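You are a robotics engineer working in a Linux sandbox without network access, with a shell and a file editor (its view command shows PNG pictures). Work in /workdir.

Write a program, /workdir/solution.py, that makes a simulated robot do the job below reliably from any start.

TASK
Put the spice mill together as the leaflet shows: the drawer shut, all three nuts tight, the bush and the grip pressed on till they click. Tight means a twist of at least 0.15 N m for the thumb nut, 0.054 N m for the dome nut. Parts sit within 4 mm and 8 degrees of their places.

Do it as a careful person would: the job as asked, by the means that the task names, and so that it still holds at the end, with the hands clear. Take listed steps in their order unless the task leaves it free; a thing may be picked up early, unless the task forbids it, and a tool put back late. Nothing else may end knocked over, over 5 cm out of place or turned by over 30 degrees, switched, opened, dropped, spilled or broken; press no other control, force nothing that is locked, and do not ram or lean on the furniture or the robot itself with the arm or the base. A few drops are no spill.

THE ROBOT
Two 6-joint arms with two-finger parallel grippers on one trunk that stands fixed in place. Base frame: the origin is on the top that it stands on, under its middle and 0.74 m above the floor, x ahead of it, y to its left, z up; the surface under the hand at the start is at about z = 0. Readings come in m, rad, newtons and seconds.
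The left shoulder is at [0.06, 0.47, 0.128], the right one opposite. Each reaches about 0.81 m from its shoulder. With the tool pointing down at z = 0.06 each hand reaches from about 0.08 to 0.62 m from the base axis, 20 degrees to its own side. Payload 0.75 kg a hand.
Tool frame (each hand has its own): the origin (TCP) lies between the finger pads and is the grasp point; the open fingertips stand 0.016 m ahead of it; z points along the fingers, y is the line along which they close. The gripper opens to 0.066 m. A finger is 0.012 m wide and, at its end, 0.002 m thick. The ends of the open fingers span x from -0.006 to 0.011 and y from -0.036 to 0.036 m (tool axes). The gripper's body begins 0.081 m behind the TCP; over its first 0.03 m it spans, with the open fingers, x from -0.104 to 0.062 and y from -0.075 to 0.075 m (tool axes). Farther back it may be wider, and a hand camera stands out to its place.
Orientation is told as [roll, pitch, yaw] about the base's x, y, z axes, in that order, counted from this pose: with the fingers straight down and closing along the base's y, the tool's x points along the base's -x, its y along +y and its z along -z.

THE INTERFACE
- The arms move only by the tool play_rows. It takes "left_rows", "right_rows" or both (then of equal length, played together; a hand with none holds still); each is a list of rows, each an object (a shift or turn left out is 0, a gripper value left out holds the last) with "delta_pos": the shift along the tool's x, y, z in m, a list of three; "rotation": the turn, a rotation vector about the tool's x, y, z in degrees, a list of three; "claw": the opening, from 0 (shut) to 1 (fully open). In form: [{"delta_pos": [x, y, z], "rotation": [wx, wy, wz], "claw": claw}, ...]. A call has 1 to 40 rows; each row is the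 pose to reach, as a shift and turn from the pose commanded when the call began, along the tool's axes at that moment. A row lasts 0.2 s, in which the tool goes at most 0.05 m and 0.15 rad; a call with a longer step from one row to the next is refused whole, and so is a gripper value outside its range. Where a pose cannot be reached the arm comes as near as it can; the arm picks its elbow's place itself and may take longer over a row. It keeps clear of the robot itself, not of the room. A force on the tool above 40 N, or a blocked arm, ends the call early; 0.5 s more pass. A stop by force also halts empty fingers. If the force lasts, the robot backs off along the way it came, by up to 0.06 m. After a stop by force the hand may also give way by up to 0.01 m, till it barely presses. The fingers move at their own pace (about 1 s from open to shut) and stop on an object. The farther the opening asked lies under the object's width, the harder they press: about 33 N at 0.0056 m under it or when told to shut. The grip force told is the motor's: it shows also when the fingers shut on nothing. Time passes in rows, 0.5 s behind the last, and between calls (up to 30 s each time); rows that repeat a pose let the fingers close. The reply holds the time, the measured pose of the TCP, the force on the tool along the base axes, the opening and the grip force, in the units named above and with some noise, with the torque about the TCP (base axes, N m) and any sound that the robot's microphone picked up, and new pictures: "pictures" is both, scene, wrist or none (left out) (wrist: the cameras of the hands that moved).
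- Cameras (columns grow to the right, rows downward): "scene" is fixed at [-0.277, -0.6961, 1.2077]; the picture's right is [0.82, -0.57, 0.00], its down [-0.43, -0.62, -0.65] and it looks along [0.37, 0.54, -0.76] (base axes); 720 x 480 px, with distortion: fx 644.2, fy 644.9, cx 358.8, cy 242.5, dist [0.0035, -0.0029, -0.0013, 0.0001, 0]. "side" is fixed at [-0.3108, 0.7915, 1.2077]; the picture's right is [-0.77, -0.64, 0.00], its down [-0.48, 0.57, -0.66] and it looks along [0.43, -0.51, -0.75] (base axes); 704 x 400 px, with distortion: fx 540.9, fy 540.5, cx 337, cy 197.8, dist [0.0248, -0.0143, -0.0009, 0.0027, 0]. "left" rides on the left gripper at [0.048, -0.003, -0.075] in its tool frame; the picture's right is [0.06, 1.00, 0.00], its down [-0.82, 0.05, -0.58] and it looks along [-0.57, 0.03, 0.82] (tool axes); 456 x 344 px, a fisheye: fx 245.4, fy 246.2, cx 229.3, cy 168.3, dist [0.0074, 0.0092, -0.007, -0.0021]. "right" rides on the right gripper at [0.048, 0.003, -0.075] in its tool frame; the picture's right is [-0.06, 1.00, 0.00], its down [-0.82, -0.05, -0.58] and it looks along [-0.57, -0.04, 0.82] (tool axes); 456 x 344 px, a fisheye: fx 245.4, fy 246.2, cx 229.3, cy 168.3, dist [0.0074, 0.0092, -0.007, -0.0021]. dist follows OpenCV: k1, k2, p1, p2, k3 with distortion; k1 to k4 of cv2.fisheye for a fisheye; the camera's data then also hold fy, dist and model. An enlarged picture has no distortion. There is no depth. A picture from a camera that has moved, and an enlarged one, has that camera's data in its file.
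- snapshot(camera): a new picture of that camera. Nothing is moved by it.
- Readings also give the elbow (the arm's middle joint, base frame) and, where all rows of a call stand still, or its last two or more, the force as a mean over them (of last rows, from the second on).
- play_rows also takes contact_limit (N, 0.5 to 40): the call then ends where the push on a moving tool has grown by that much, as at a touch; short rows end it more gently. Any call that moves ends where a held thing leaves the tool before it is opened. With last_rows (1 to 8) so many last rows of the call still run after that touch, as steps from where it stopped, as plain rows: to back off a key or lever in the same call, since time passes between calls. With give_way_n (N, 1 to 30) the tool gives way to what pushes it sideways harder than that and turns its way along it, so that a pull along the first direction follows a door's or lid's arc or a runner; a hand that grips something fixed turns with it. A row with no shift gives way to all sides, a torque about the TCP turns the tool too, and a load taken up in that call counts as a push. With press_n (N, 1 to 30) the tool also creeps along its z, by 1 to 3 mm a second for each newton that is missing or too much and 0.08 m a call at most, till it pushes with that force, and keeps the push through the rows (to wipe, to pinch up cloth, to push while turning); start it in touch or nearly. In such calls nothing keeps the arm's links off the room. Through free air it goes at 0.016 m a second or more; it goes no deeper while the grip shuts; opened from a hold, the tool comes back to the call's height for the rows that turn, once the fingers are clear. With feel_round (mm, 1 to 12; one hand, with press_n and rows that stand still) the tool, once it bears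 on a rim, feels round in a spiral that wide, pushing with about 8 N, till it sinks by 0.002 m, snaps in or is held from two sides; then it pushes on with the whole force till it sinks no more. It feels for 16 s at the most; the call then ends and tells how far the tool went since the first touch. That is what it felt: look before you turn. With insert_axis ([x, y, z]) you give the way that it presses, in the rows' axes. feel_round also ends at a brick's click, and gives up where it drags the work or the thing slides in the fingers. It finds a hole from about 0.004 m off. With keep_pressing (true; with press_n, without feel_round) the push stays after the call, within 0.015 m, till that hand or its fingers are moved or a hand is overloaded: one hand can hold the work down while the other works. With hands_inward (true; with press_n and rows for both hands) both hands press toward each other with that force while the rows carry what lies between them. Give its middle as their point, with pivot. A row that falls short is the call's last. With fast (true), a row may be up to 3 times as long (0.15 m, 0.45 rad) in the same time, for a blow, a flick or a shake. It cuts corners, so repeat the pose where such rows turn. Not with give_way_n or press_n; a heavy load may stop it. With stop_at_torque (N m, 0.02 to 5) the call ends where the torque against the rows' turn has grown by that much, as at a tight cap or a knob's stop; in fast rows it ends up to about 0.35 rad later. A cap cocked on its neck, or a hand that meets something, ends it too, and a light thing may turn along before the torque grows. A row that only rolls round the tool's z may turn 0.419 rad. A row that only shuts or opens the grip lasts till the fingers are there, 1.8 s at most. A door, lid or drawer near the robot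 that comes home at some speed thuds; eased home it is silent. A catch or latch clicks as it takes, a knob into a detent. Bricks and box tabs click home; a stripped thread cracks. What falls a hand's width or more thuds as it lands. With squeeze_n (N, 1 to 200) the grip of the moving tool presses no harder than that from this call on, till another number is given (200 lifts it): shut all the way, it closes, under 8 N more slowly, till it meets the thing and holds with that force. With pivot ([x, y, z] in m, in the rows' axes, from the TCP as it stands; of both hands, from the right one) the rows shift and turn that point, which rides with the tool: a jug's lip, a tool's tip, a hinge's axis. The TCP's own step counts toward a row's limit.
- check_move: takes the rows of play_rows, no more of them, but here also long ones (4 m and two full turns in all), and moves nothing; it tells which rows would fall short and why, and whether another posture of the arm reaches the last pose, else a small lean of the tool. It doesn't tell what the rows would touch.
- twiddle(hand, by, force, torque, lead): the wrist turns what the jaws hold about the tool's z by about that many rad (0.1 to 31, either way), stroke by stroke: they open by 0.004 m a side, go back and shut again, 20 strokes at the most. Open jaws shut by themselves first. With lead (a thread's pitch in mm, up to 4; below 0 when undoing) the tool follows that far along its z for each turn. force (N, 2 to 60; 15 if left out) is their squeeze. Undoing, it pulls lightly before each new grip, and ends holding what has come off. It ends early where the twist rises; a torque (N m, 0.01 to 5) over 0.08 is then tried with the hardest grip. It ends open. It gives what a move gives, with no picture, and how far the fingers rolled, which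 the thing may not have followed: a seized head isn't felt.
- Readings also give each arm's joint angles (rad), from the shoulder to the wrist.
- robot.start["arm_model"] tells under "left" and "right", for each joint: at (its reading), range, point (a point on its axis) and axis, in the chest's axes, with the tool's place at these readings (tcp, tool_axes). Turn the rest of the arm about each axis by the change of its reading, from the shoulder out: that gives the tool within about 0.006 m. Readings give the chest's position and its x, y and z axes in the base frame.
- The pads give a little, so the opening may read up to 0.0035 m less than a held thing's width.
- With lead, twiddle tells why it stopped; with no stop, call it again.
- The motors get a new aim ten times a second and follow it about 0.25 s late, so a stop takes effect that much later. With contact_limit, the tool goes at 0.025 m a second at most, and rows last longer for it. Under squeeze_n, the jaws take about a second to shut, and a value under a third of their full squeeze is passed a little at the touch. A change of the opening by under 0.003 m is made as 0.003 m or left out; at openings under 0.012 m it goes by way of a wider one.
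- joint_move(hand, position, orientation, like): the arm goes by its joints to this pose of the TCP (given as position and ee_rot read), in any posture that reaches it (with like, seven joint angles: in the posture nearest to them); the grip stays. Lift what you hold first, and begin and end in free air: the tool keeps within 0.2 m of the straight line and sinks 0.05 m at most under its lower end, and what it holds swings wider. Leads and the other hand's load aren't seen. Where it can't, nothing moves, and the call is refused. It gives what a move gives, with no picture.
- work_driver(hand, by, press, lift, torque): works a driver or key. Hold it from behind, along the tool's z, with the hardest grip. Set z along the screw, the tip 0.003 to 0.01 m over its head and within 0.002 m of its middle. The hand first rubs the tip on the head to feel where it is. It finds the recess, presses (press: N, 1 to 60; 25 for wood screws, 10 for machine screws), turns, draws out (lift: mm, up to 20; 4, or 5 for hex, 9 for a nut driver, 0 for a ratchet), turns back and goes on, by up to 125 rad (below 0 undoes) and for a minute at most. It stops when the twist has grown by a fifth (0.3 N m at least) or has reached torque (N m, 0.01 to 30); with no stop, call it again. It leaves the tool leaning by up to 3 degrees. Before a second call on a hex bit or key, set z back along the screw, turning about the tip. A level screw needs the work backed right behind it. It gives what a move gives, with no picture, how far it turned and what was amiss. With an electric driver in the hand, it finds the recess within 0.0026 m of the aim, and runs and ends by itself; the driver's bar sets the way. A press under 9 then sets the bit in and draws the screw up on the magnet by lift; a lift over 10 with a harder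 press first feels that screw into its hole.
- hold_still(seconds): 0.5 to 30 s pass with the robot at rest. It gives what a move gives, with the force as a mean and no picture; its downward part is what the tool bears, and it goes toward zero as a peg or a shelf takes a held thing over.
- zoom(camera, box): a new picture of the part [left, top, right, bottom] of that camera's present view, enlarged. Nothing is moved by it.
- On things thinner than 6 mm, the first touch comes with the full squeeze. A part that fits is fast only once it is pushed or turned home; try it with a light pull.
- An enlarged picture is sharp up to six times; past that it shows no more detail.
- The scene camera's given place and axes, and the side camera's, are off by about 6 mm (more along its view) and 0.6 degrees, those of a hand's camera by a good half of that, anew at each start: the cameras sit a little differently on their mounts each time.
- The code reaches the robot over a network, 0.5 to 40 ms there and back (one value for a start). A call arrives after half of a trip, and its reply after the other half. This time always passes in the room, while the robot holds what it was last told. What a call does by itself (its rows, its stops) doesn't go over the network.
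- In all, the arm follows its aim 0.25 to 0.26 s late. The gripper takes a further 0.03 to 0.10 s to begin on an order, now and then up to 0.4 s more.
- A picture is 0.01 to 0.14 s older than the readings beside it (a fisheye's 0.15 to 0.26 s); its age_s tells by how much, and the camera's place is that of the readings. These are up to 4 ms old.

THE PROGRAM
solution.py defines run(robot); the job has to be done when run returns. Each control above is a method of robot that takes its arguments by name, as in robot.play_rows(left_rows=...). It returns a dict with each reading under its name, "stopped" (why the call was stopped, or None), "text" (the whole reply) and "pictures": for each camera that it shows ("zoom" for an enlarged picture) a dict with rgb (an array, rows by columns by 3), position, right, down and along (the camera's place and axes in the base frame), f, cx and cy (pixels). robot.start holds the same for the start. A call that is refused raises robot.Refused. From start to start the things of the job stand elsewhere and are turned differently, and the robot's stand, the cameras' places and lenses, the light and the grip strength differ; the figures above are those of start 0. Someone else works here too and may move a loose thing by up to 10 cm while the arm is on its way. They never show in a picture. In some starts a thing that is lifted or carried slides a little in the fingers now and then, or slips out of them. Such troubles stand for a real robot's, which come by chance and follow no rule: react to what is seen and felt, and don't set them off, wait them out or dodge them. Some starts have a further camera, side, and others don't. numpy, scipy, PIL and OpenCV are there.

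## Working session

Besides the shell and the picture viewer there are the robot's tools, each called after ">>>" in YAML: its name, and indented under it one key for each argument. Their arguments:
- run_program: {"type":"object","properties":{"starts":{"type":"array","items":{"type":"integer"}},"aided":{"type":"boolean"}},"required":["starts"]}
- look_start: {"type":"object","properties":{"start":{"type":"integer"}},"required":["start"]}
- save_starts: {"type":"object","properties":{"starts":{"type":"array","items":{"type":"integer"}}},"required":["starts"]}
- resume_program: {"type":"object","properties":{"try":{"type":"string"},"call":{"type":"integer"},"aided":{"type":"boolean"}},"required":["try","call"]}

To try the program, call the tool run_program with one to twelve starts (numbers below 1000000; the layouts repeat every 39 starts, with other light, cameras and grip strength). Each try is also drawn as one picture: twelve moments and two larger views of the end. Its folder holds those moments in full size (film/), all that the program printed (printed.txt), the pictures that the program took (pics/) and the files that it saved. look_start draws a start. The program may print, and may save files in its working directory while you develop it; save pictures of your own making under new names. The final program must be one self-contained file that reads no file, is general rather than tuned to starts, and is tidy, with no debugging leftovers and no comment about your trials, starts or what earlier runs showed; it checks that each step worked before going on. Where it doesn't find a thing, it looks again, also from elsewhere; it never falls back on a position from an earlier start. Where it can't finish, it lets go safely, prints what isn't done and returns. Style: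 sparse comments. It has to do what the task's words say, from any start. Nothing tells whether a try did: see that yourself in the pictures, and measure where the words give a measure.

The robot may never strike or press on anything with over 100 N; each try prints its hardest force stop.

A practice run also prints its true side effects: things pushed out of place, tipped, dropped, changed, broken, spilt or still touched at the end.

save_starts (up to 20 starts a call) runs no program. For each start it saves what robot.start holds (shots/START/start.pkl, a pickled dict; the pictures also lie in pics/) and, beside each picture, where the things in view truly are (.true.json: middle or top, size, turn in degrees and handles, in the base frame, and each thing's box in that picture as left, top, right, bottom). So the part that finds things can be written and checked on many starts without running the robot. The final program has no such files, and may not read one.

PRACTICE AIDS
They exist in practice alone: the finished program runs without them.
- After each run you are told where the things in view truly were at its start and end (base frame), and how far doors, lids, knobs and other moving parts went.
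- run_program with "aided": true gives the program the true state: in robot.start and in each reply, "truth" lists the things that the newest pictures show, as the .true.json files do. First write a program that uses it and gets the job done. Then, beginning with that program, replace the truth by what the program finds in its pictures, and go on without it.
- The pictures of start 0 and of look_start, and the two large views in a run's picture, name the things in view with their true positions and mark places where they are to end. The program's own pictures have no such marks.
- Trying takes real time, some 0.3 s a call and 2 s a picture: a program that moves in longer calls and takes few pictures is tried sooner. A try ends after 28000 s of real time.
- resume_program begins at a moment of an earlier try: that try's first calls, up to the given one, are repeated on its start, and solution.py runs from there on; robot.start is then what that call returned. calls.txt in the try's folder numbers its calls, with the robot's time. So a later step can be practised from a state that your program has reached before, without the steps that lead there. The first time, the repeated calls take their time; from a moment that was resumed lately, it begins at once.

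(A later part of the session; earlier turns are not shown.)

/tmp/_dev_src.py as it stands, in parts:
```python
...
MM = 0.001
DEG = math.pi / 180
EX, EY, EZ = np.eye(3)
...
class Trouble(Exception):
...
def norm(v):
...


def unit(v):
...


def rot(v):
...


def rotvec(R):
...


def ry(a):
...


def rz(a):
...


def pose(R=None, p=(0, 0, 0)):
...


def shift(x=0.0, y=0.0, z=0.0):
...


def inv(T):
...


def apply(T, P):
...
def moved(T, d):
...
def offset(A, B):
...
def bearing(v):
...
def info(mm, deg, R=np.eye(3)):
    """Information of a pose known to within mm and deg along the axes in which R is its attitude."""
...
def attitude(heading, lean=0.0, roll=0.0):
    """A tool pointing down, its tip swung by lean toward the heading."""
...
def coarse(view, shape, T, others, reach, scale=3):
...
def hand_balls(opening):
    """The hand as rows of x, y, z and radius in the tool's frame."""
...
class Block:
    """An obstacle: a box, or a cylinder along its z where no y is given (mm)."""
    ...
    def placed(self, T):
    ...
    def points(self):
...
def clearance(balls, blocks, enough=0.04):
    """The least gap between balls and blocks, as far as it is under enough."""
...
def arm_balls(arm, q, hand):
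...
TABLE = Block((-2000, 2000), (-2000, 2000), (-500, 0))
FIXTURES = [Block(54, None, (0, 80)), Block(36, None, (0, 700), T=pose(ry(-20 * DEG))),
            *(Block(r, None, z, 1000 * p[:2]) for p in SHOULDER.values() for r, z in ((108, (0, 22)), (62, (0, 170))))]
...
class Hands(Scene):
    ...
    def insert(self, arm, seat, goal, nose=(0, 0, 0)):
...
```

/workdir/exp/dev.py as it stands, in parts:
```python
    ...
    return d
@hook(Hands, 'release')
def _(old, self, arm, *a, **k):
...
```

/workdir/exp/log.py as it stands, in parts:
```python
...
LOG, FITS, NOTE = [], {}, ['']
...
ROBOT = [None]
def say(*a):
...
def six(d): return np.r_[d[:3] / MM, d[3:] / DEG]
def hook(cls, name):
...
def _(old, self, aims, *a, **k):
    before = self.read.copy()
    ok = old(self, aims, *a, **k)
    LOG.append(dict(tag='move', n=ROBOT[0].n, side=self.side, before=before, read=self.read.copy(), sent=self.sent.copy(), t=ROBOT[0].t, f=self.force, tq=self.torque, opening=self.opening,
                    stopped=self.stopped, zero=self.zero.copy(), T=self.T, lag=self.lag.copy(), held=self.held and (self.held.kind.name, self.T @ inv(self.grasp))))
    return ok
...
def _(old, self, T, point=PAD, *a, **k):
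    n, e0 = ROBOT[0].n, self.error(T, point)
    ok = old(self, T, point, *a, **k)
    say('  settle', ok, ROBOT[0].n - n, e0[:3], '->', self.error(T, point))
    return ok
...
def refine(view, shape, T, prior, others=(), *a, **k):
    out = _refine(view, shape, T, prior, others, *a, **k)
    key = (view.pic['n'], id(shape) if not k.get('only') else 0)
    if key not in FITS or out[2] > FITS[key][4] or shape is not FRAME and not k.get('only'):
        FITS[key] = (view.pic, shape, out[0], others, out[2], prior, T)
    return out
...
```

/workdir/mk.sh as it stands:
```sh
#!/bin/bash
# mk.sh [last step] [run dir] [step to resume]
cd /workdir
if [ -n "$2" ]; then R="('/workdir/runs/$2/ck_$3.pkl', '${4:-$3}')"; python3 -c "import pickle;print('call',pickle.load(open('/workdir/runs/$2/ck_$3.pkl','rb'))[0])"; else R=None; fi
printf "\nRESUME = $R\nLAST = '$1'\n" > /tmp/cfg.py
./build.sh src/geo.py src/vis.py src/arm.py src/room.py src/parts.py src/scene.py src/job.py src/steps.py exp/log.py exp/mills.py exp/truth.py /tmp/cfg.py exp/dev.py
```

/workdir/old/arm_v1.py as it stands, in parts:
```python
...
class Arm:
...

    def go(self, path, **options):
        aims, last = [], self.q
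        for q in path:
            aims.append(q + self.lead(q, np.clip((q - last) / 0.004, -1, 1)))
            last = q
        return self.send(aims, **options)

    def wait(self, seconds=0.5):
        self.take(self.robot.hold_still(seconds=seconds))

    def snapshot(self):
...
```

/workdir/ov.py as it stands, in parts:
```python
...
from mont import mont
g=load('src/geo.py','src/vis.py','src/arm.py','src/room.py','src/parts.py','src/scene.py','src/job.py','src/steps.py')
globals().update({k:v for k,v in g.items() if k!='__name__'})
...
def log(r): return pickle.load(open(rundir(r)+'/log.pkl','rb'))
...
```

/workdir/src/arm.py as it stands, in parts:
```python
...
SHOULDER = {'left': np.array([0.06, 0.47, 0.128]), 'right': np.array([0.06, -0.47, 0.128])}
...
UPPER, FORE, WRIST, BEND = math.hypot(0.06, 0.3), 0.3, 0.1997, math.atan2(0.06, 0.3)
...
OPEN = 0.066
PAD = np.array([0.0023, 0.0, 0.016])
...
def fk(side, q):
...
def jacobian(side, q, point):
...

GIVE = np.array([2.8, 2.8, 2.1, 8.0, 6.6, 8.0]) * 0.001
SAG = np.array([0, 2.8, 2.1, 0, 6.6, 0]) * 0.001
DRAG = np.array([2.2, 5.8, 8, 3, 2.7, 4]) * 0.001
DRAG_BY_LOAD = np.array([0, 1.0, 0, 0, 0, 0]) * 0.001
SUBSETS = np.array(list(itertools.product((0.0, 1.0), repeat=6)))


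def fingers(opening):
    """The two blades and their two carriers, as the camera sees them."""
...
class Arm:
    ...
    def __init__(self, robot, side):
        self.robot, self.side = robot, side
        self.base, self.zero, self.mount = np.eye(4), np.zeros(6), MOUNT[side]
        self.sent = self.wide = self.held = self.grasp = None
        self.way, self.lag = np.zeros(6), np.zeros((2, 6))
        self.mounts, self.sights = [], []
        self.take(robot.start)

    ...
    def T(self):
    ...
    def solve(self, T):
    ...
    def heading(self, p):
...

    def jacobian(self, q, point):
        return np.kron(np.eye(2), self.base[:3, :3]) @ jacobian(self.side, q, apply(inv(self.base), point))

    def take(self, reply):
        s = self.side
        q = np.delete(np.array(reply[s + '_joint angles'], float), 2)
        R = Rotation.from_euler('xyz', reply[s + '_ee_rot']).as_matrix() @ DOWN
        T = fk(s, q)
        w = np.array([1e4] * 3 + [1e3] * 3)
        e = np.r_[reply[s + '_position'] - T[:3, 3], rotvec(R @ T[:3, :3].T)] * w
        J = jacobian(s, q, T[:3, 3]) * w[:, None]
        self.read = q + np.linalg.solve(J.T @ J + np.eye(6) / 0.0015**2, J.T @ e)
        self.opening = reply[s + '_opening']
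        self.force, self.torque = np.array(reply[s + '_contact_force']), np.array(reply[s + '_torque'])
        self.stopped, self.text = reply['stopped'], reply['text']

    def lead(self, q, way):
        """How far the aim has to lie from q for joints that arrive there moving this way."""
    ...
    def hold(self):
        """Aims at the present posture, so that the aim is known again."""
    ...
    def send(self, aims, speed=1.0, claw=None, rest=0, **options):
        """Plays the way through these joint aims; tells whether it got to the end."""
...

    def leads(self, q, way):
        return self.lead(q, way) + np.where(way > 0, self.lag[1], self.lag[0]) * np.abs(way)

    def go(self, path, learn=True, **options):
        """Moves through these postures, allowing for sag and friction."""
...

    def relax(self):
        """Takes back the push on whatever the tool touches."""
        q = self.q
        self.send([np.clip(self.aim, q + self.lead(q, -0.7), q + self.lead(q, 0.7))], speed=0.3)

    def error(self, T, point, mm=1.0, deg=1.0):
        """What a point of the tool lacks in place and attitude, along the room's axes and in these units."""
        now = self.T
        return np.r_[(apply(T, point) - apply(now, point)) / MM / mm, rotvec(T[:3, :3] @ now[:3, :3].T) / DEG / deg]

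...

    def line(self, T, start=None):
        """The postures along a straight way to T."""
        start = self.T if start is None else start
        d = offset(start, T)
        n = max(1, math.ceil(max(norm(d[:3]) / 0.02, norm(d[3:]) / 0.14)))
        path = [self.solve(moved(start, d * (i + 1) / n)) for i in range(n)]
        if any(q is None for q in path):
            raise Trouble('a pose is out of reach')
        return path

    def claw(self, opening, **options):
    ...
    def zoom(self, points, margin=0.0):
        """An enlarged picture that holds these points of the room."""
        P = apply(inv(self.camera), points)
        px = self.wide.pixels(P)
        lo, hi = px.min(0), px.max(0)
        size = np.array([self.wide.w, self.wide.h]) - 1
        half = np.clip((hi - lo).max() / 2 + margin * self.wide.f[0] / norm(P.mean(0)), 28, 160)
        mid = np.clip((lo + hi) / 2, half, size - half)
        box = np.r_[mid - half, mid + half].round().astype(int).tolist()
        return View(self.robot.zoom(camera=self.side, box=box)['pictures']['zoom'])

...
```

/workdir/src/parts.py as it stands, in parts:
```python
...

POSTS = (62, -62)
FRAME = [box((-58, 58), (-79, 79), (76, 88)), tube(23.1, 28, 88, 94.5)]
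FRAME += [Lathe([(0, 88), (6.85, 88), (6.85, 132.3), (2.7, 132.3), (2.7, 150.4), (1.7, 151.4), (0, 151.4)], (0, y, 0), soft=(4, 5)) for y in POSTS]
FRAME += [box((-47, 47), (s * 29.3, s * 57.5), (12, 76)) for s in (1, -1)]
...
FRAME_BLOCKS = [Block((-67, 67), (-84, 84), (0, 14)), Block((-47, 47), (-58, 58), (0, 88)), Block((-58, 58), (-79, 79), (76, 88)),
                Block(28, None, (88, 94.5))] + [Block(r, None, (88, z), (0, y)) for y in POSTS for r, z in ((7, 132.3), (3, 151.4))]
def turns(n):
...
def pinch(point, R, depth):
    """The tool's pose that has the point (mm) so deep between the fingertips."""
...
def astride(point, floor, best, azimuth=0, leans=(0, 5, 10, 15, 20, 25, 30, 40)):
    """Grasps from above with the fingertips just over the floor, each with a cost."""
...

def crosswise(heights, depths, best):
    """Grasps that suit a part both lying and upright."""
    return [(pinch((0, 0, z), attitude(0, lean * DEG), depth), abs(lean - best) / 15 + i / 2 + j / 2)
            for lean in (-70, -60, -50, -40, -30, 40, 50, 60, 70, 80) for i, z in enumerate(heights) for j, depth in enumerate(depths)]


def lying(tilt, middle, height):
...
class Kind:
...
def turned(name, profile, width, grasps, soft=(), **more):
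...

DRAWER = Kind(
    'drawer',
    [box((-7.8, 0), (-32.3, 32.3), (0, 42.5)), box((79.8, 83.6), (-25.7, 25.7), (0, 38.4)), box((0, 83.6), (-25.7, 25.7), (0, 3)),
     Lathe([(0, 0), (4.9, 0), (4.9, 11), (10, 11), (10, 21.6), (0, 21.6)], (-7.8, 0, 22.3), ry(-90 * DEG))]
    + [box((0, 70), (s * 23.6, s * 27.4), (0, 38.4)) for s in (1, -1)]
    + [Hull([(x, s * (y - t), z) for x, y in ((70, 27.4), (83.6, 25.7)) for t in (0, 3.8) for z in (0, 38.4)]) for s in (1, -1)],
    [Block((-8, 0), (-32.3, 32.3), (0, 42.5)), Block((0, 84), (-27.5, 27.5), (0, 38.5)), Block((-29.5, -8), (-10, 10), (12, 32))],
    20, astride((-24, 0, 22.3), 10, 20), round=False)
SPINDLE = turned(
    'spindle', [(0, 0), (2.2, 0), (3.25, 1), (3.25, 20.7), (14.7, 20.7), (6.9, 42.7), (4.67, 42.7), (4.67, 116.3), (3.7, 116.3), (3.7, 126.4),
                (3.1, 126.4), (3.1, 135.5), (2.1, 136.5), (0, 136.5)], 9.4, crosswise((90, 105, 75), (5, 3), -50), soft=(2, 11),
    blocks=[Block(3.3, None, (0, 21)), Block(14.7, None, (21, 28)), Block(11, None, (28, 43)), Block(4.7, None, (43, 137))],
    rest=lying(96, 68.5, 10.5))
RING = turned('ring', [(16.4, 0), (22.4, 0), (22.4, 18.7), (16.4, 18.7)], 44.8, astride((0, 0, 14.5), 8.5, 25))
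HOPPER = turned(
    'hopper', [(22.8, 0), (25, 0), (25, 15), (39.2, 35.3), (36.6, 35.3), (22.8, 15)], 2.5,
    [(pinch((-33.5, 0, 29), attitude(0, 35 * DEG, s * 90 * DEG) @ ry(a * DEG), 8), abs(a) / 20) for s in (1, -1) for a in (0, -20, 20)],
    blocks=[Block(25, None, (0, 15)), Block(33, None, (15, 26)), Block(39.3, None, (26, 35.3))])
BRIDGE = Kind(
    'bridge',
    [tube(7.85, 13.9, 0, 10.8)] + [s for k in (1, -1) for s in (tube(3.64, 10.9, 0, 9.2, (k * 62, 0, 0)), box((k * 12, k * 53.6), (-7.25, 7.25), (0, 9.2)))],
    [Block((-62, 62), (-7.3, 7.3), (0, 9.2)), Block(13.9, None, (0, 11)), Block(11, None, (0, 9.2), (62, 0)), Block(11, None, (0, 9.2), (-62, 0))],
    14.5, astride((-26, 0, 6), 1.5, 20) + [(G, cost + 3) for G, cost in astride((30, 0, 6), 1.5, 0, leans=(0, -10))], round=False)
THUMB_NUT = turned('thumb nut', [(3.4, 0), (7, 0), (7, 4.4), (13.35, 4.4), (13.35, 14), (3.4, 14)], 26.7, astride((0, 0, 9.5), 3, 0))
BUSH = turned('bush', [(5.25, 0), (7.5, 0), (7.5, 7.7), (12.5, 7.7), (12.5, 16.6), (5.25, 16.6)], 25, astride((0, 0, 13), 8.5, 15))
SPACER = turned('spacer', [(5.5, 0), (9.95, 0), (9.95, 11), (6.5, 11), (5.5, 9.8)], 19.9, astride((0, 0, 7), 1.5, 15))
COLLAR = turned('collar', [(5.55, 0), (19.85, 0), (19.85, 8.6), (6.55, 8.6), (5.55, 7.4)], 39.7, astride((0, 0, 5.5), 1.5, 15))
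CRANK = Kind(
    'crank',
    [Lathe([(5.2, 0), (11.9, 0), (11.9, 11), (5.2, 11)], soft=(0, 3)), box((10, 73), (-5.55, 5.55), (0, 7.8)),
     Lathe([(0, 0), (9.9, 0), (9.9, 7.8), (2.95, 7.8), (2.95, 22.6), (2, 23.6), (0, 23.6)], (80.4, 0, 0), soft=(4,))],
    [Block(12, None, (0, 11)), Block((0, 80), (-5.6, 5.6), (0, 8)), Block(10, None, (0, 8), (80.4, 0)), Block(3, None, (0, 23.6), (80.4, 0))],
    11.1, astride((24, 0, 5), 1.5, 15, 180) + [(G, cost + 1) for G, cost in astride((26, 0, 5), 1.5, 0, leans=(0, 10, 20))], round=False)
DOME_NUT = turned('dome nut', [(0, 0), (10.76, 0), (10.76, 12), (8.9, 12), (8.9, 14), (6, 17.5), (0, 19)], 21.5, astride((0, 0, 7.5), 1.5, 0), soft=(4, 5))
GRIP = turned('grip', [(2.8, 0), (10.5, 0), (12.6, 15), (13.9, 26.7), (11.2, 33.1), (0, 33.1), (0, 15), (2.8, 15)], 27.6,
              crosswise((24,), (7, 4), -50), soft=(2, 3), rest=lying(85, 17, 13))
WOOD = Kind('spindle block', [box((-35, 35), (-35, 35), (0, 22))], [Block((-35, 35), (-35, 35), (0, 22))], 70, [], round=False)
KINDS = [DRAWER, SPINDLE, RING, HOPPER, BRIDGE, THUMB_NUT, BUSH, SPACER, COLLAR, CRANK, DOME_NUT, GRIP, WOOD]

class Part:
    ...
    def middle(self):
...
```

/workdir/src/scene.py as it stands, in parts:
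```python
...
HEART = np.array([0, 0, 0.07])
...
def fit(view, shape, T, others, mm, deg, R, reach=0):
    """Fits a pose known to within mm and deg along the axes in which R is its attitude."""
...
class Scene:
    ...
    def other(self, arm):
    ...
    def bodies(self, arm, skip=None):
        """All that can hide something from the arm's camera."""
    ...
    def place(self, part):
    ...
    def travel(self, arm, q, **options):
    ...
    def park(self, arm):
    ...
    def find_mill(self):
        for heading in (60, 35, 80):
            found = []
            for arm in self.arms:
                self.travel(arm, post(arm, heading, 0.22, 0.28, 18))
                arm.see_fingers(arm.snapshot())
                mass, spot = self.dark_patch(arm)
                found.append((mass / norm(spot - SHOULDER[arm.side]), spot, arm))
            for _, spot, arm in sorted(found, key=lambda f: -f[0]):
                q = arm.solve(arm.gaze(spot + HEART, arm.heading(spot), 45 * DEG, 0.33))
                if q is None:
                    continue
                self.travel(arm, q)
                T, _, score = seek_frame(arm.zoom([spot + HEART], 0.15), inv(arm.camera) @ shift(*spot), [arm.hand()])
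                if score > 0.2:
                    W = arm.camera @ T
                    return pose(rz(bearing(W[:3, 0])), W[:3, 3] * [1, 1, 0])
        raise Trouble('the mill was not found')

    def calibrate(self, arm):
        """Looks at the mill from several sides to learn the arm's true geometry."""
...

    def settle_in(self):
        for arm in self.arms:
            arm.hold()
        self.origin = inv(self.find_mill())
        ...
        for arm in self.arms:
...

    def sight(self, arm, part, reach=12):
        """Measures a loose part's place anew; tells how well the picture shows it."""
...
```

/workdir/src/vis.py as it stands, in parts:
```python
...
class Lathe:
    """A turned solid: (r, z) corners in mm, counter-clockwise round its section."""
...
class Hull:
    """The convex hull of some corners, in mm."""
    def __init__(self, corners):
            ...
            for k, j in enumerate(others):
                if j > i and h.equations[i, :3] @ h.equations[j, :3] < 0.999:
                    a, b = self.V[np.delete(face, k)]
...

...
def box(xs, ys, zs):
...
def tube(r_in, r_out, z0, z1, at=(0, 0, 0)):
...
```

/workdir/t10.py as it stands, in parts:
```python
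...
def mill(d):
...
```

```bash
cd /workdir && python3 - <<'E'
s=open('src/parts.py').read()
a=s.index('DRAWER = Kind('); b=s.index('KINDS = [')
s=s[:a]+'''DRAWER = Kind(
    'drawer',
    [box((-8, 0), (-32.3, 32.3), (0, 42)), box((80.2, 84), (-22.5, 22.5), (0, 37.5)), box((0, 82), (-25, 25), (0, 2.5)),
     Lathe([(0, 0), (4.8, 0), (4.8, 11), (10, 11), (10, 21.2), (0, 21.2)], (-8, 0, 22), ry(-90 * DEG))]
    + [Hull([(x, s * y, z) for x, y in ((0, 27.5), (71.5, 27.5), (84, 26), (84, 22.5), (0, 23.6)) for z in (0, 37.5)]) for s in (1, -1)],
    [Block((-8, 0), (-32.3, 32.3), (0, 42)), Block((0, 84), (-27.5, 27.5), (0, 37.5)), Block((-29.5, -8), (-10, 10), (12, 32))],
    19.8, astride((-24, 0, 22), 10, 20), round=False)
SPINDLE = turned(
    'spindle', [(0, 0), (2.2, 0), (3.5, 1.8), (3.5, 21), (14.8, 21), (6.9, 43.1), (4.95, 43.1), (4.95, 116), (4.4, 116), (4.4, 126.3),
                (2.9, 126.3), (2.9, 136), (2, 137), (0, 137)], 9.6, crosswise((90, 105, 75), (5, 3), -50), soft=(2, 7, 8, 11),
    blocks=[Block(3.5, None, (0, 21)), Block(14.8, None, (21, 28)), Block(11, None, (28, 43)), Block(5, None, (43, 137))],
    rest=lying(96, 68.5, 10.6))
RING = turned('ring', [(16.9, 0), (23, 0), (23, 18.8), (16.9, 18.8)], 45, astride((0, 0, 14.5), 8.5, 25))
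HOPPER = turned(
    'hopper', [(23.9, 0), (26.2, 0), (26.2, 14.1), (39.3, 35.2), (36.65, 35.2), (23.9, 14)], 2.5,
    [(pinch((-34.1, 0, 29), attitude(0, 32 * DEG, s * 90 * DEG) @ ry(a * DEG), 8), abs(a) / 20) for s in (1, -1) for a in (0, -20, 20)],
    blocks=[Block(26.2, None, (0, 15)), Block(33, None, (15, 26)), Block(39.3, None, (26, 35.3))])
BRIDGE = Kind(
    'bridge',
    [tube(7.76, 13.9, 0, 10.8)] + [s for k in (1, -1) for s in (tube(3.74, 11, 0, 8.9, (k * 62, 0, 0)), box((k * 12, k * 53.6), (-7.5, 7.5), (0, 8.85)))],
    [Block((-62, 62), (-7.5, 7.5), (0, 9)), Block(13.9, None, (0, 11)), Block(11, None, (0, 9), (62, 0)), Block(11, None, (0, 9), (-62, 0))],
    15, astride((-26, 0, 6), 1.5, 20) + [(G, cost + 3) for G, cost in astride((30, 0, 6), 1.5, 0, leans=(0, -10))], round=False)
THUMB_NUT = turned('thumb nut', [(3.4, 0), (7, 0), (7, 4.8), (13.4, 4.8), (13.4, 14), (3.4, 14)], 26.5, coaxial(9.5, 4.5))
BUSH = turned('bush', [(5.3, 0), (7.5, 0), (7.5, 7.7), (12.55, 7.7), (12.55, 16.6), (5.3, 16.6)], 24.5, astride((0, 0, 13), 8.5, 10))
SPACER = turned('spacer', [(5.6, 0), (10, 0), (10, 11), (6.6, 11), (5.6, 9.8)], 19.5, astride((0, 0, 7), 1.5, 10))
COLLAR = turned('collar', [(5.65, 0), (20, 0), (20, 8.6), (6.65, 8.6), (5.65, 7.4)], 39, astride((0, 0, 5.5), 1.5, 10))
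CRANK = Kind(
    'crank',
    [Lathe([(0, 0), (11.95, 0), (11.95, 11.3), (0, 11.3)]), box((-3.8, 3.8), (-3.8, 3.8), (11.2, 11.32)), box((10, 73), (-5.6, 5.6), (0, 7.95)),
     Lathe([(0, 0), (9.95, 0), (9.95, 8), (3, 8), (3, 23), (2, 24), (0, 24)], (80.3, 0, 0), soft=(4,))],
    [Block(12, None, (0, 11.3)), Block((0, 80), (-5.6, 5.6), (0, 8)), Block(10, None, (0, 8), (80.3, 0)), Block(3, None, (0, 24), (80.3, 0))],
    11.2, astride((24, 0, 5), 1.5, 15, 180) + [(G, cost + 1) for G, cost in astride((26, 0, 5), 1.5, 0, leans=(0, 10, 20))], round=False)
DOME_NUT = turned('dome nut', [(0, 0), (10.8, 0), (10.8, 12), (9, 12), (9, 14.2), (6.6, 17.5), (0, 19)], 21.5, coaxial(7.5, 2), soft=(4, 5))
GRIP = turned('grip', [(2.8, 0), (11, 0), (12.3, 13.3), (14.2, 26.2), (11.3, 33.4), (0, 33.4), (0, 15), (2.8, 15)], 27.6,
              crosswise((24,), (7, 4), -50), soft=(2, 3), rest=lying(84.5, 17, 11.8))
WOOD = Kind('spindle block', [box((-35, 35), (-35, 35), (0, 22))], [Block((-35, 35), (-35, 35), (0, 22))], 70, [], round=False)
'''+s[b:]
s=s.replace('''def crosswise(''','''def coaxial(height, floor):
    """Grasps of a nut in which the wrist's axis runs through its middle."""
    return [(G @ shift(PAD[0]), 4 * cost) for G, cost in astride((0, 0, height), floor, 0, leans=(0, 3, 5, 7, 9, 12))]


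def crosswise(''')
open('src/parts.py','w').write(s)

s=open('src/vis.py').read()
s=s.replace("< 0.999:","< 0.99:")
open('src/vis.py','w').write(s)

s=open('src/arm.py').read()
a=s.index('    def error(self'); b=s.index('    def line(self')
s=s[:a]+'''    def error(self, T, point):
        """What a point of the tool lacks in place and attitude, along the room's axes."""
        now = self.T
        return apply(T, point) - apply(now, point), rotvec(T[:3, :3] @ now[:3, :3].T)

    def nudge(self, step, turn=(0, 0, 0), point=PAD, via=(), **options):
        """Shifts the aim and turns it about a point of the tool; it gets there by way of the offsets in via."""
        C = self.base @ fk(self.side, self.sent)
        pivot = apply(C, point)
        C = shift(*pivot + step) @ pose(rot(turn)) @ shift(*-pivot) @ C
        aims = [self.solve(shift(*d) @ C) for d in (*via, np.zeros(3))]
        if any(q is None for q in aims):
            raise Trouble('a pose is out of reach')
        return self.send([q + self.zero for q in aims], **options)

    def settle(self, T, point=PAD, mm=0.5, deg=1.0, hop=HOP):
        """Closes in on T. Each correction comes with a hop, so that the joints' friction always acts the same way."""
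        for k in range(16):
            step, turn = self.error(T, point)
            slack = 1 + 0.1 * k
            square = norm(turn / deg) < slack * DEG
            if square and norm(step / mm) < slack * MM:
                return True
            if not self.nudge(step * [0.7, 0.7, 0.6], turn * (0 if square else 0.7), point, [hop]):
                break
        return False

'''+s[b:]
s=s.replace("GIVE = np.array([2.8, 2.8, 2.1, 8.0, 6.6, 8.0]) * 0.001\n","").replace("SUBSETS = np.array(list(itertools.product((0.0, 1.0), repeat=6)))\n","HOP = np.array([0, 0, 0.012])\n")
a=s.index('    def jacobian(self'); b=s.index('    def take(self')
s=s[:a]+s[b:]
a=s.index('    def leads(self'); b=s.index('    def relax(self')
s=s[:a]+'''    def go(self, path, **options):
        """Moves through these postures, allowing for sag and friction."""
        last, aims = self.q, [self.aim]
        for q in path:
            way = np.sign(q - last) * (np.abs(q - last) > 1e-4)
            aims.append(np.where(way == 0, aims[-1], q + self.lead(q, way)))
            last = q
        return self.send(aims[1:], **options)

'''+s[b:]
s=s.replace("        self.way, self.lag = np.zeros(6), np.zeros((2, 6))\n","")
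s=s.replace("half = np.clip((hi - lo).max() / 2 + margin * self.wide.f[0] / norm(P.mean(0)), 28, 160)",
"scale = self.wide.f[0] / norm(P.mean(0))\n        half = np.clip(max((hi - lo).max() / 2 + margin * scale, 0.045 * scale), 28, 171)")
open('src/arm.py','w').write(s)

s=open('src/scene.py').read()
a=s.index('    def settle_in(self'); b=s.index('    def sight(self')
s=s[:a]+'''    def anchor(self, origin):
        self.origin = origin
        self.fixed = [b.placed(origin) for b in FIXTURES] + FRAME_BLOCKS

    def settle_in(self):
        for arm in self.arms:
            arm.hold()
        self.anchor(inv(self.find_mill()))
        for arm in self.arms:
            arm.base = self.origin
        for arm in self.arms:
            self.park(self.other(arm))
            self.calibrate(arm)
        left, right = (apply(arm.base, SHOULDER[arm.side]) for arm in self.arms)
        self.anchor(pose(rz(bearing(left - right) - math.pi / 2), (left + right) * [0.5, 0.5, 0]) @ shift(-SHOULDER['left'][0]))
        self.park(self.arms[1])

'''+s[b:]
s=s.replace("if score > 0.2:","if score > 0.22:")
open('src/scene.py','w').write(s)
s=open('exp/log.py').read()
s=s.replace(", lag=self.lag.copy()","").replace("n, e0 = ROBOT[0].n, self.error(T, point)","n, e0 = ROBOT[0].n, self.error(T, point)[0] / MM").replace("e0[:3], '->', self.error(T, point))","e0, '->', six(np.r_[self.error(T, point)]))")
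open('exp/log.py','w').write(s)
E
grep -n "def zoom" -A12 src/arm.py; python3 - <<'E'
import sys; sys.path.insert(0,'/workdir')
from ov import *
for l in log('011_start35'):
    if l['tag']=='call' and l['n'] in (68,117,153): print(l['text'][:1500]); print()
E
```

```text
231:    def zoom(self, points, margin=0.0):
232-        """An enlarged picture that holds these points of the room."""
233-        P = apply(inv(self.camera), points)
234-        px = self.wide.pixels(P)
235-        lo, hi = px.min(0), px.max(0)
236-        size = np.array([self.wide.w, self.wide.h]) - 1
237-        scale = self.wide.f[0] / norm(P.mean(0))
238-        half = np.clip(max((hi - lo).max() / 2 + margin * scale, 0.045 * scale), 28, 171)
239-        mid = np.clip((lo + hi) / 2, half, size - half)
240-        box = np.r_[mid - half, mid + half].round().astype(int).tolist()
241-        return View(self.robot.zoom(camera=self.side, box=box)['pictures']['zoom'])
242-
243-    def gaze(self, target, azimuth, slant, distance, roll=0.0):
t: 80.3
left_position: [0.1676, 0.3224, 0.0289]
left_ee_rot: [-0.011, -0.372, 0.164]
left_contact_force: [-0.2, 0.8, 0.9]
left_torque: [0.04, -0.01, 0.0]
left_opening: 0.0321
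left_gripper_force: 0.1
left_joint angles: [1.347, -0.353, 0.0, 2.723, -0.522, 0.808, 1.88]
left_elbow: [0.0491, 0.5171, 0.43]
right_position: [0.2531, -0.462, 0.2708]
right_ee_rot: [0.04, 0.035, 0.035]
right_contact_force: [0.2, -0.1, -0.5]
right_torque: [-0.03, -0.04, 0.04]
right_opening: 0.0659
right_gripper_force: 0.1
right_joint angles: [0.002, -0.513, 0.0, 1.909, 0.038, 1.78, -0.026]
right_elbow: [-0.0349, -0.4699, 0.4188]
left joints allow a turn about the tool's z of: [2.269, -0.175]
chest position: [-0.0001, 0.0001, 0.1278]
chest axes: [[1.0, 0.0, 0.0], [0.0, 1.0, 0.0], [0.0, 0.0, 1.0]]

t: 118.7
left_position: [0.1619, 0.1468, 0.0406]
left_ee_rot: [-0.024, -0.366, -0.04]
left_contact_force: [-6.4, -1.7, -1.0]
left_torque: [0.1, -0.07, 0.06]
left_opening: 0.019
left_gripper_force: 33.5
left_joint angles: [1.475, 0.096, 0.0, 2.18, -0.487, 0.85, 1.751]
left_elbow: [0.0679, 0.383, 0.421]
right_position: [0.2534, -0.462, 0.2718]
right_ee_rot: [0.039, 0.035, 0.037]
right_contact_force: [-0.2, -0.1, 0.2]
right_torque: [0.01, 0.02, 0.02]
right_opening: 0.0659
right_gripper_force: 0.1
right_joint angles: [0.003, -0.511, 0.0, 1.906, 0.038, 1.782, -0.024]
right_elbow: [-0.0349, -0.4699, 0.4188]
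left joints allow a turn about the tool's z of: [4.712, -1.222]
chest position: [-0.0001, 0.0001, 0.1278]
chest axes: [[1.0, 0.0, 0.0], [0.0, 1.0, 0.0], [0.0, 0.0, 1.0]]

t: 152.9
left_position: [0.2434, 0.1488, 0.1494]
left_ee_rot: [0.059, 0.876, 0.054]
left_contact_force: [1.7, 0.0, 12.3]
left_torque: [0.09, 0.08, 0.0]
left_opening: 0.009
left_gripper_force: 32.7
left_joint angles: [0.766, 0.447, 0.0, 1.449, 0.585, 1.909, 0.796]
left_elbow: [0.1918, 0.3432, 0.3729]
right_position: [0.2538, -0.4614, 0.274]
right_ee_rot: [0.042, 0.021, 0.044]
right_contact_force: [0.6, 0.6, -0.9]
right_torque: [-0.01, 0.03, 0.0]
right_opening: 0.0659
right_gripper_force: 0.1
right_joint angles: [0.002, -0.517, 0.0, 1.902, 0.042, 1.78, -0.035]
right_elbow: [-0.0359, -0.4699, 0.418]
left joints allow a turn about the tool's z of: [3.84, -2.269]
chest position: [-0.0001, 0.0001, 0.1278]
chest axes: [[1.0, 0.0, 0.0001], [0.0, 1.0, 0.0001], [-0.0001, -0.0001, 1.0]]
```

```bash
cd /workdir && python3 - <<'E'
s=open('src/arm.py').read()
s=s.replace("""        half = np.clip(max((hi - lo).max() / 2 + margin * scale, 0.045 * scale), 28, 171)
""","""        half = np.clip((hi - lo) / 2 + margin * scale, max(0.045 * scale, 28), None)
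        half = np.minimum(np.maximum(half, 0.7 * half.max()), size / 2)
""")
open('src/arm.py','w').write(s)
s=open('src/scene.py').read()
s+='''
    def sight_frame(self, arm, point):
        """The correction that the mill's frame, seen round this point, asks for."""
        T0 = inv(arm.camera)
        T, _, score = fit(arm.zoom([point], 0.09), FRAME, T0, self.bodies(arm)[:1] + self.bodies(arm)[2:], (1.5, 1.5, 0.3), (0.1, 0.1, 0.5), np.eye(3))
        return arm.camera @ T if score > 0.12 else np.eye(4)

    def sight_spindle(self, arm, spindle, play):
        """Finds how the spindle leans, its tip being within play (mm) of where it was."""
        C, others = inv(arm.camera), self.bodies(arm, spindle)
        view = arm.zoom(apply(spindle.T, [(0, 0, 0.1), (0, 0, LENGTH)]), (play + 10) * MM)
        grid = np.arange(-(play // 4), play // 4 + 1) * 4
        leans = [moved(spindle.T, np.r_[0, 0, 0, x, y, 0] * MM / LENGTH) for x in grid for y in grid if math.hypot(x, y) <= play]
        leans.sort(key=lambda T: -coarse(view, SPINDLE.shape, C @ T, others, 6)[1])
        prior = C @ spindle.T, info(np.array([0.5, 0.5, 0.3]), np.array([play / 3, play / 3, 1]))
        T, _, score = max((refine(view, SPINDLE.shape, C @ T, prior, others, (10, 6, 4, 3)) for T in leans[:3]), key=lambda r: r[2])
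        if score > 0.12:
            spindle.T = arm.camera @ T
        return score
'''
open('src/scene.py','w').write(s)
s=open('src/parts.py').read()
s=s.replace("POSTS = (62, -62)\n","POSTS = (62, -62)\nLENGTH = 0.137\n")
open('src/parts.py','w').write(s)
E
cat > src/job.py <<'E'


# ---------------------------------------------------------------- handling

RISE = 0.055
SPARE = 0.012
SEARCH = [(0, 0)] + [(r * math.cos(a), r * math.sin(a)) for r, n in ((1.0, 6), (2.0, 9)) for a in np.arange(n) * 4 * math.pi / (n + n % 2 + 1)]


def strain(q):
    return (0.6 * abs(q[3]) + 3 * max(0, abs(q[5]) - 2.2) + 8 * max(0, 0.7 + BEND - q[2])
            + 5 * max(0, 0.6 - q[4]) + 8 * max(0, q[4] - 2.05))


class Seat:
    """Where a part goes: its equivalent poses, the way out of them, and how far out (mm) it is free of the mill."""

    def __init__(self, poses, free, out=EZ, hover=(0, 0, 25)):
        self.poses, self.free, self.out, self.hover = poses, free * MM, out, np.array(hover) * MM

    def stations(self, T):
        at = lambda d: shift(*self.out * d) @ T
        return [T, at(self.free / 2), shift(*self.hover) @ at(self.free + 0.003)]


class Hands(Scene):
    def spread(self, kind):
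        return min(OPEN, kind.width + SPARE)

    def cost(self, arm, poses, opening, blocks, close=()):
        """How awkward it is to pass through these tool poses; the close blocks may be all but touched."""
        qs = [arm.solve(T) for T in poses]
        if any(q is None or q[2] < BEND + 0.3 for q in qs):
            return math.inf
        hand, gap = hand_balls(opening), 0.008
        for q in qs:
            balls = arm_balls(arm, q, hand)
            gap = clearance(balls, blocks, gap)
            if gap < 0.002 or clearance(balls, [TABLE, *close], 0.001) < 0.0004:
                return math.inf
        return max(map(strain, qs)) + (0.008 - gap) / 0.002

    def ways_in(self, kind, T):
        back = shift(z=-0.022) if kind is HOPPER else np.eye(4)
        return [T, T @ back, shift(z=RISE / 2) @ T @ back, shift(z=RISE) @ T @ back]

    def pick_cost(self, arm, part, T, G, blocks):
        """The best of the part's equivalent poses to take it in by the grasp G."""
        kind, best = part.kind, (math.inf, None)
        own = [] if kind is HOPPER else [b.placed(T) for b in kind.blocks]
        if kind.round and abs(T[2, 2]) < 0.9:
            level = pose(rz(math.atan2(T[2, 1], T[2, 0])))
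            starts = [T @ level, T @ level @ pose(rz(math.pi))]
        else:
            starts = [T @ t for t in (turns(24) if kind.round else turns(2 if kind is BRIDGE else 1))]
        for S in starts:
            if (S @ G)[2, 2] < -0.4:
                best = min(best, (self.cost(arm, self.ways_in(kind, S @ G), self.spread(kind), blocks, own), S), key=lambda c: c[0])
        return best

    def seat_cost(self, arm, part, seat, G):
        stack = [p for p in self.parts if p.fitted]
        blocks = [b for b in self.blocks(arm, [part, *stack]) if b not in FRAME_BLOCKS]
        close = FRAME_BLOCKS + [b for p in stack for b in p.blocks()]
        costs = [(self.cost(arm, [S @ G for S in seat.stations(T)], part.kind.width + 0.008, blocks, close), T) for T in seat.poses]
        return min(costs, key=lambda c: c[0])

    def plan(self, part, seat):
        """An arm, a grasp, and the part's pose as taken and as seated."""
        plans = []
        for arm in self.arms:
            blocks = self.blocks(arm, [part])
            for G, extra in part.kind.grasps:
                there, goal = self.seat_cost(arm, part, seat, G)
                if there < math.inf:
                    here, start = self.pick_cost(arm, part, part.T, G, blocks)
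                    plans.append((here + there + extra, arm, G, start, goal))
        plans = [p for p in plans if p[0] < math.inf]
        return min(plans, key=lambda p: p[0])[1:] if plans else None

    def take(self, arm, part, G, start):
        kind = part.kind
        self.park(self.other(arm))
        part.T = start
        self.travel(arm, arm.solve(self.ways_in(kind, start @ G)[-1]), claw=OPEN)
        if self.sight(arm, part) < 0.1:
            raise Trouble('the %s is not where it lay' % kind.name)
        if kind.round:
            part.T = part.T @ pose(rz(-offset(start, part.T)[5]))
        T = part.T @ G
        hop = -0.012 * T[:3, 2] if kind is HOPPER else HOP
        near = T @ shift(z=-0.022) if kind is HOPPER else shift(z=min(0.03, kind.points[:, 2].max() + 0.003)) @ T
        arm.go(arm.line(near), claw=self.spread(kind))
        arm.settle(near, PAD, np.array([1.5, 1.5, 3]), 1.5, hop)
        arm.nudge(arm.error(T, PAD)[0] * 0.9, speed=0.5)
        arm.settle(T, PAD, 0.7, 0.8, hop)
        arm.claw(0)
        if abs(arm.opening - kind.width + 0.001) > 0.003:
            raise Trouble('the fingers missed the %s' % kind.name)
        arm.held, arm.grasp = part, inv(part.T) @ arm.T
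        arm.grasp = arm.grasp @ shift(y=(inv(arm.grasp) @ G)[1, 3])
        arm.go(arm.line(shift(z=RISE) @ arm.T), speed=0.5)

    def check_hold(self, arm):
        """Measures how the part sits in the fingers."""
        part = arm.held
        T = self.place(part)
        view = arm.zoom(apply(T, part.kind.points), 0.006)
        T, _, score = fit(view, part.kind.shape, inv(arm.camera) @ T, self.bodies(arm, part),
                          (1, 0.5, 0.4), (1, 3, 1), inv(arm.grasp)[:3, :3])
        if part.kind.round:
            T = T @ pose(rz(-offset(inv(arm.grasp @ arm.mount), T)[5]))
        arm.grasp = inv(arm.mount @ T)
        return score

    def hover(self, arm, seat, goal):
        """Takes the held part to where the camera sees past it to its seat."""
        T = seat.stations(goal)[-1] @ arm.grasp
        ahead = unit((T @ arm.mount)[:3, 2] * [1, 1, 0]) * (seat.out is EZ)
        q = next((q for d in (0.02, 0.01, 0) for q in [arm.solve(shift(*ahead * d) @ T)] if q is not None and q[2] > BEND + 0.3), None)
        if q is None:
            raise Trouble('a pose is out of reach')
        self.travel(arm, q)
        self.check_hold(arm)

    def depth(self, arm, goal, out):
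        return (self.place(arm.held)[:3, 3] - goal[:3, 3]) @ out

    def feed(self, arm, goal, out, end=0.0, push=0.006, step=0.008):
        """Moves the held part toward the goal's end until the aim has run ahead by push; tells how far it is short."""
        now, ahead = self.depth(arm, goal, out), 0.0
        while now > end + 0.0005 and ahead < push:
            size = min(now - end + 0.001, step, push - ahead + 0.002)
            aside = goal[:3, 3] + out * now - self.place(arm.held)[:3, 3]
            if not arm.nudge(aside * max(0, 0.6 - 0.0006 / norm(aside)) - out * size, speed=0.25):
                break
            before, now = now, self.depth(arm, goal, out)
            ahead = size - (before - now) + (ahead if before - now < 0.6 * size else 0)
        return self.depth(arm, goal, out) - end

    def enter(self, arm, mouth, depth, mm=0.4, deg=1.0, out=EZ, nose=(0, 0, 0)):
        """Gets the held part so deep (mm) past the pose where it first can touch; returns the offset that let it in."""
        nose = apply(inv(arm.grasp), nose)
        across = np.array([np.cross(EY, out), EY]) * MM
        for k, aside in enumerate(SEARCH):
            T = shift(*aside @ across) @ mouth
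            near = shift(*out * 0.003) @ T @ arm.grasp
            if k:
                arm.nudge(out * 0.014, speed=0.4)
            else:
                arm.go(arm.line(shift(z=0.008) @ near), speed=0.5)
                arm.go(arm.line(near)[-1:], speed=0.3)
            arm.settle(near, nose, mm + 0.8 * np.abs(out), deg)
            if self.feed(arm, T, out, -depth * MM) < min(0.002, depth * MM / 2):
                return shift(*aside @ across)
        raise Trouble('the %s does not go in' % arm.held.kind.name)

    def release(self, arm, leave=0.06):
        part = arm.held
        part.T = self.place(part)
        arm.relax()
        arm.claw(part.kind.width + 0.008)
        arm.held = None
        if part.kind is HOPPER:
            arm.go(arm.line(arm.T @ shift(z=-0.022)), speed=0.5)
        self.rise(arm, leave)

    def rise(self, arm, height):
        """Goes straight up, drawing the hand in where the arm's reach ends."""
        inward = -rz(arm.heading(arm.T[:3, 3]))[:, 0]
        for back in np.arange(5) * 0.15:
            T = shift(*(EZ + back * inward) * height) @ arm.T
            q = arm.solve(T)
            if q is not None and q[2] > BEND + 0.2:
                break
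        arm.go(arm.line(T), speed=0.6)
E
cat > src/steps.py <<'E'


# ---------------------------------------------------------------- the job

def upright(z, y=0.0, n=24):
    return [shift(0, y * MM, z * MM) @ t for t in turns(n)]


def lifted(T, mm):
    return shift(z=mm * MM) @ T


def at(T, p):
    return pose(T[:3, :3], p)


class Job(Hands):
    def loose(self, kind):
        return next(p for p in self.parts if p.kind is kind and not p.fitted)

    def fitted(self, kind):
        return next(p for p in self.parts if p.kind is kind and p.fitted)

    @property
    def tip(self):
        return apply(self.fitted(SPINDLE).T, (0, 0, LENGTH))

    def bring(self, kind, seat):
        part = self.loose(kind)
        plan = self.plan(part, seat)
        if plan is None:
            raise Trouble('no way to take the %s to its place' % kind.name)
        arm, G, start, goal = plan
        self.take(arm, part, G, start)
        self.hover(arm, seat, goal)
        return arm, goal

    def leave(self, arm, height=0.06):
        part = arm.held
        self.release(arm, height)
        part.fitted = True

    def over_spindle(self, arm, goal, play, depth, mm):
        self.sight_spindle(arm, self.fitted(SPINDLE), play)
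        self.enter(arm, at(goal, self.tip), depth, mm, 2.0)

    def drawer(self):
        arm, goal = self.bring(DRAWER, Seat([shift(-0.047, 0, 0.0127)], 84, -EX, hover=(-16, 0, 25)))
        goal = self.sight_frame(arm, goal[:3, 3]) @ goal
        self.enter(arm, shift(-0.084) @ goal, 15, 0.5, 0.7, -EX, (0.084, 0, 0))
        self.feed(arm, goal, -EX, -0.004, 0.012, 0.015)
        self.leave(arm, 0.09)

    def spindle(self):
        arm, goal = self.bring(SPINDLE, Seat(upright(56), 40))
        goal = self.sight_frame(arm, HEART) @ goal
        arm.go(arm.line(lifted(goal, 45) @ arm.grasp), speed=0.5)
        self.enter(arm, lifted(goal, 17), 8)
        self.feed(arm, goal, EZ, -0.003)
        self.leave(arm)

    def ring(self):
        arm, goal = self.bring(RING, Seat(upright(88), 105))
        goal = self.sight_frame(arm, HEART) @ goal
        self.over_spindle(arm, goal, 20, 12, 2)
        self.enter(arm, lifted(goal, 6.5), 4)
        self.feed(arm, goal, EZ, -0.003)
        self.leave(arm, 0.12)

    def hopper(self):
        arm, goal = self.bring(HOPPER, Seat(upright(94.5), 99))
        goal = self.sight_frame(arm, HEART) @ goal
        self.over_spindle(arm, goal, 20, 12, 3)
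        self.enter(arm, lifted(goal, 12.3), 6)
        self.feed(arm, goal, EZ, -0.003)
        self.leave(arm)

    def bridge(self):
        arm, goal = self.bring(BRIDGE, Seat([shift(z=0.1323) @ pose(rz(a * DEG)) for a in (90, -90)], 61))
        goal = self.sight_frame(arm, (0, 0, 0.12)) @ goal
        self.over_spindle(arm, goal, 20, 12, 1)
        self.enter(arm, lifted(goal, 19.1), 7, 0.4, np.array([1, 1, 0.4]))
        self.feed(arm, goal, EZ, -0.003)
        spindle = self.fitted(SPINDLE)
        spindle.T = shift(z=0.056)
        self.leave(arm, 0.075)
        self.sight_spindle(arm, spindle, 8)

    STEPS = ['drawer', 'spindle', 'ring', 'hopper', 'bridge']
E
python3 - <<'E'
s=open('/workdir/exp/dev.py').read()
s=s.replace('''@hook(Hands, 'release')''','''@hook(Hands, 'enter')
def _(old, self, arm, mouth, *a, **k):
    say('  enter', mouth[:3, 3] * 1000)
    return old(self, arm, mouth, *a, **k)
@hook(Scene, 'sight_frame')
def _(old, self, arm, p):
    T = old(self, arm, p); say('  frame', list(FITS.values())[-1][4], (apply(T, p) - p) * 1000, six(offset(np.eye(4), T))[3:]); return T
@hook(Scene, 'sight_spindle')
def _(old, self, arm, *a):
    s = old(self, arm, *a); say('  tip', s, self.tip * 1000); return s
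@hook(Hands, 'release')''')
open('/workdir/exp/dev.py','w').write(s)
s=open('/workdir/exp/log.py').read()
s=s.replace("or shape is not FRAME and not k.get('only')","")
open('/workdir/exp/log.py','w').write(s)
E
./mk.sh x
```

```text
(no output)
```

>>> run_program:
  starts: [35,2]
  aided: true

```text
start 35: the program ran to its end; ended at 239 s after 213 calls; force stops 0; side effects: none; picture: runs/017_start35/film.png
truly, at the start (base frame, m): mill drawer middle [0.216, 0.336, 0.021], turned -79.0 degrees; grinding spindle middle [0.052, 0.226, 0.01], turned -103.0 degrees; grinding ring middle [0.296, 0.453, 0.01], turned -26.0 degrees; brass hopper middle [0.342, 0.198, 0.018], turned -180.0 degrees; mill bridge middle [0.126, 0.606, 0.006], turned -165.0 degrees; spacer middle [0.333, -0.121, 0.006], turned 78.0 degrees; notched collar middle [0.196, -0.017, 0.005], turned -142.0 degrees; mill crank middle [0.25, -0.109, 0.012], turned -157.0 degrees; thumb nut middle [0.084, -0.037, 0.007], turned 41.0 degrees; thumb nut middle [0.364, -0.177, 0.007], turned 149.0 degrees; nylon bush middle [0.344, 0.05, 0.009], turned -5.0 degrees; dome nut middle [0.29, -0.306, 0.01], turned -165.0 degrees; crank grip middle [0.386, -0.08, 0.013], turned 64.0 degrees; leaflet middle [0.525, 0.265, 0.133], turned -98.0 degrees; spindle block middle [0.345, 0.35, 0.011], turned -90.0 degrees; cumin jar middle [0.615, -0.52, 0.046], turned -58.0 degrees
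truly, at the end (base frame, m): mill drawer middle [0.213, 0.15, 0.033], turned -90.0 degrees; grinding spindle middle [0.235, 0.15, 0.125], turned 121.0 degrees; grinding ring middle [0.235, 0.149, 0.097], turned -167.0 degrees; brass hopper middle [0.235, 0.149, 0.112], turned -14.0 degrees; mill bridge middle [0.236, 0.149, 0.137], turned -90.0 degrees; spacer middle [0.333, -0.121, 0.006], turned 78.0 degrees; notched collar middle [0.196, -0.017, 0.005], turned -142.0 degrees; mill crank middle [0.25, -0.109, 0.012], turned -157.0 degrees; thumb nut middle [0.084, -0.037, 0.007], turned 41.0 degrees; thumb nut middle [0.364, -0.177, 0.007], turned 149.0 degrees; nylon bush middle [0.344, 0.05, 0.009], turned -5.0 degrees; dome nut middle [0.29, -0.306, 0.01], turned -165.0 degrees; crank grip middle [0.386, -0.08, 0.013], turned 64.0 degrees; spindle block middle [0.345, 0.35, 0.011], turned -90.0 degrees; leaflet middle [0.535, 0.263, 0.133], turned -95.0 degrees; cumin jar middle [0.615, -0.52, 0.046], turned -58.0 degrees

start 2: the program ran to its end; ended at 209 s after 219 calls; force stops 0; side effects: mill drawer is still touched; picture: runs/017_start2/film.png
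truly, at the start (base frame, m): mill drawer middle [0.07, 0.189, 0.021], turned 162.0 degrees; grinding spindle middle [0.171, 0.335, 0.01], turned -41.0 degrees; grinding ring middle [0.423, 0.445, 0.01], turned -176.0 degrees; brass hopper middle [0.395, 0.211, 0.018], turned -148.0 degrees; mill bridge middle [0.277, 0.413, 0.006], turned -68.0 degrees; spacer middle [0.284, -0.02, 0.006], turned -45.0 degrees; notched collar middle [0.43, -0.03, 0.005], turned -30.0 degrees; mill crank middle [0.13, 0.006, 0.012], turned 45.0 degrees; thumb nut middle [0.201, 0.231, 0.007], turned 101.0 degrees; thumb nut middle [0.363, 0.053, 0.007], turned 32.0 degrees; nylon bush middle [0.351, -0.052, 0.009], turned -8.0 degrees; dome nut middle [0.159, -0.249, 0.01], turned -153.0 degrees; crank grip middle [0.29, 0.045, 0.013], turned -127.0 degrees; spindle block middle [0.395, 0.35, 0.011], turned -90.0 degrees; leaflet middle [0.594, 0.015, 0.133], turned -84.0 degrees
truly, at the end (base frame, m): mill drawer middle [0.179, 0.15, 0.036], turned -90.0 degrees; grinding spindle middle [0.171, 0.335, 0.01], turned -41.0 degrees; grinding ring middle [0.423, 0.445, 0.01], turned -176.0 degrees; brass hopper middle [0.395, 0.211, 0.018], turned -148.0 degrees; mill bridge middle [0.277, 0.413, 0.006], turned -68.0 degrees; spacer middle [0.284, -0.02, 0.006], turned -45.0 degrees; notched collar middle [0.43, -0.03, 0.005], turned -30.0 degrees; mill crank middle [0.13, 0.006, 0.012], turned 45.0 degrees; thumb nut middle [0.201, 0.231, 0.007], turned 101.0 degrees; thumb nut middle [0.363, 0.053, 0.007], turned 32.0 degrees; nylon bush middle [0.351, -0.052, 0.009], turned -8.0 degrees; dome nut middle [0.159, -0.249, 0.01], turned -153.0 degrees; crank grip middle [0.29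, 0.045, 0.013], turned -127.0 degrees; spindle block middle [0.395, 0.35, 0.011], turned -90.0 degrees
```

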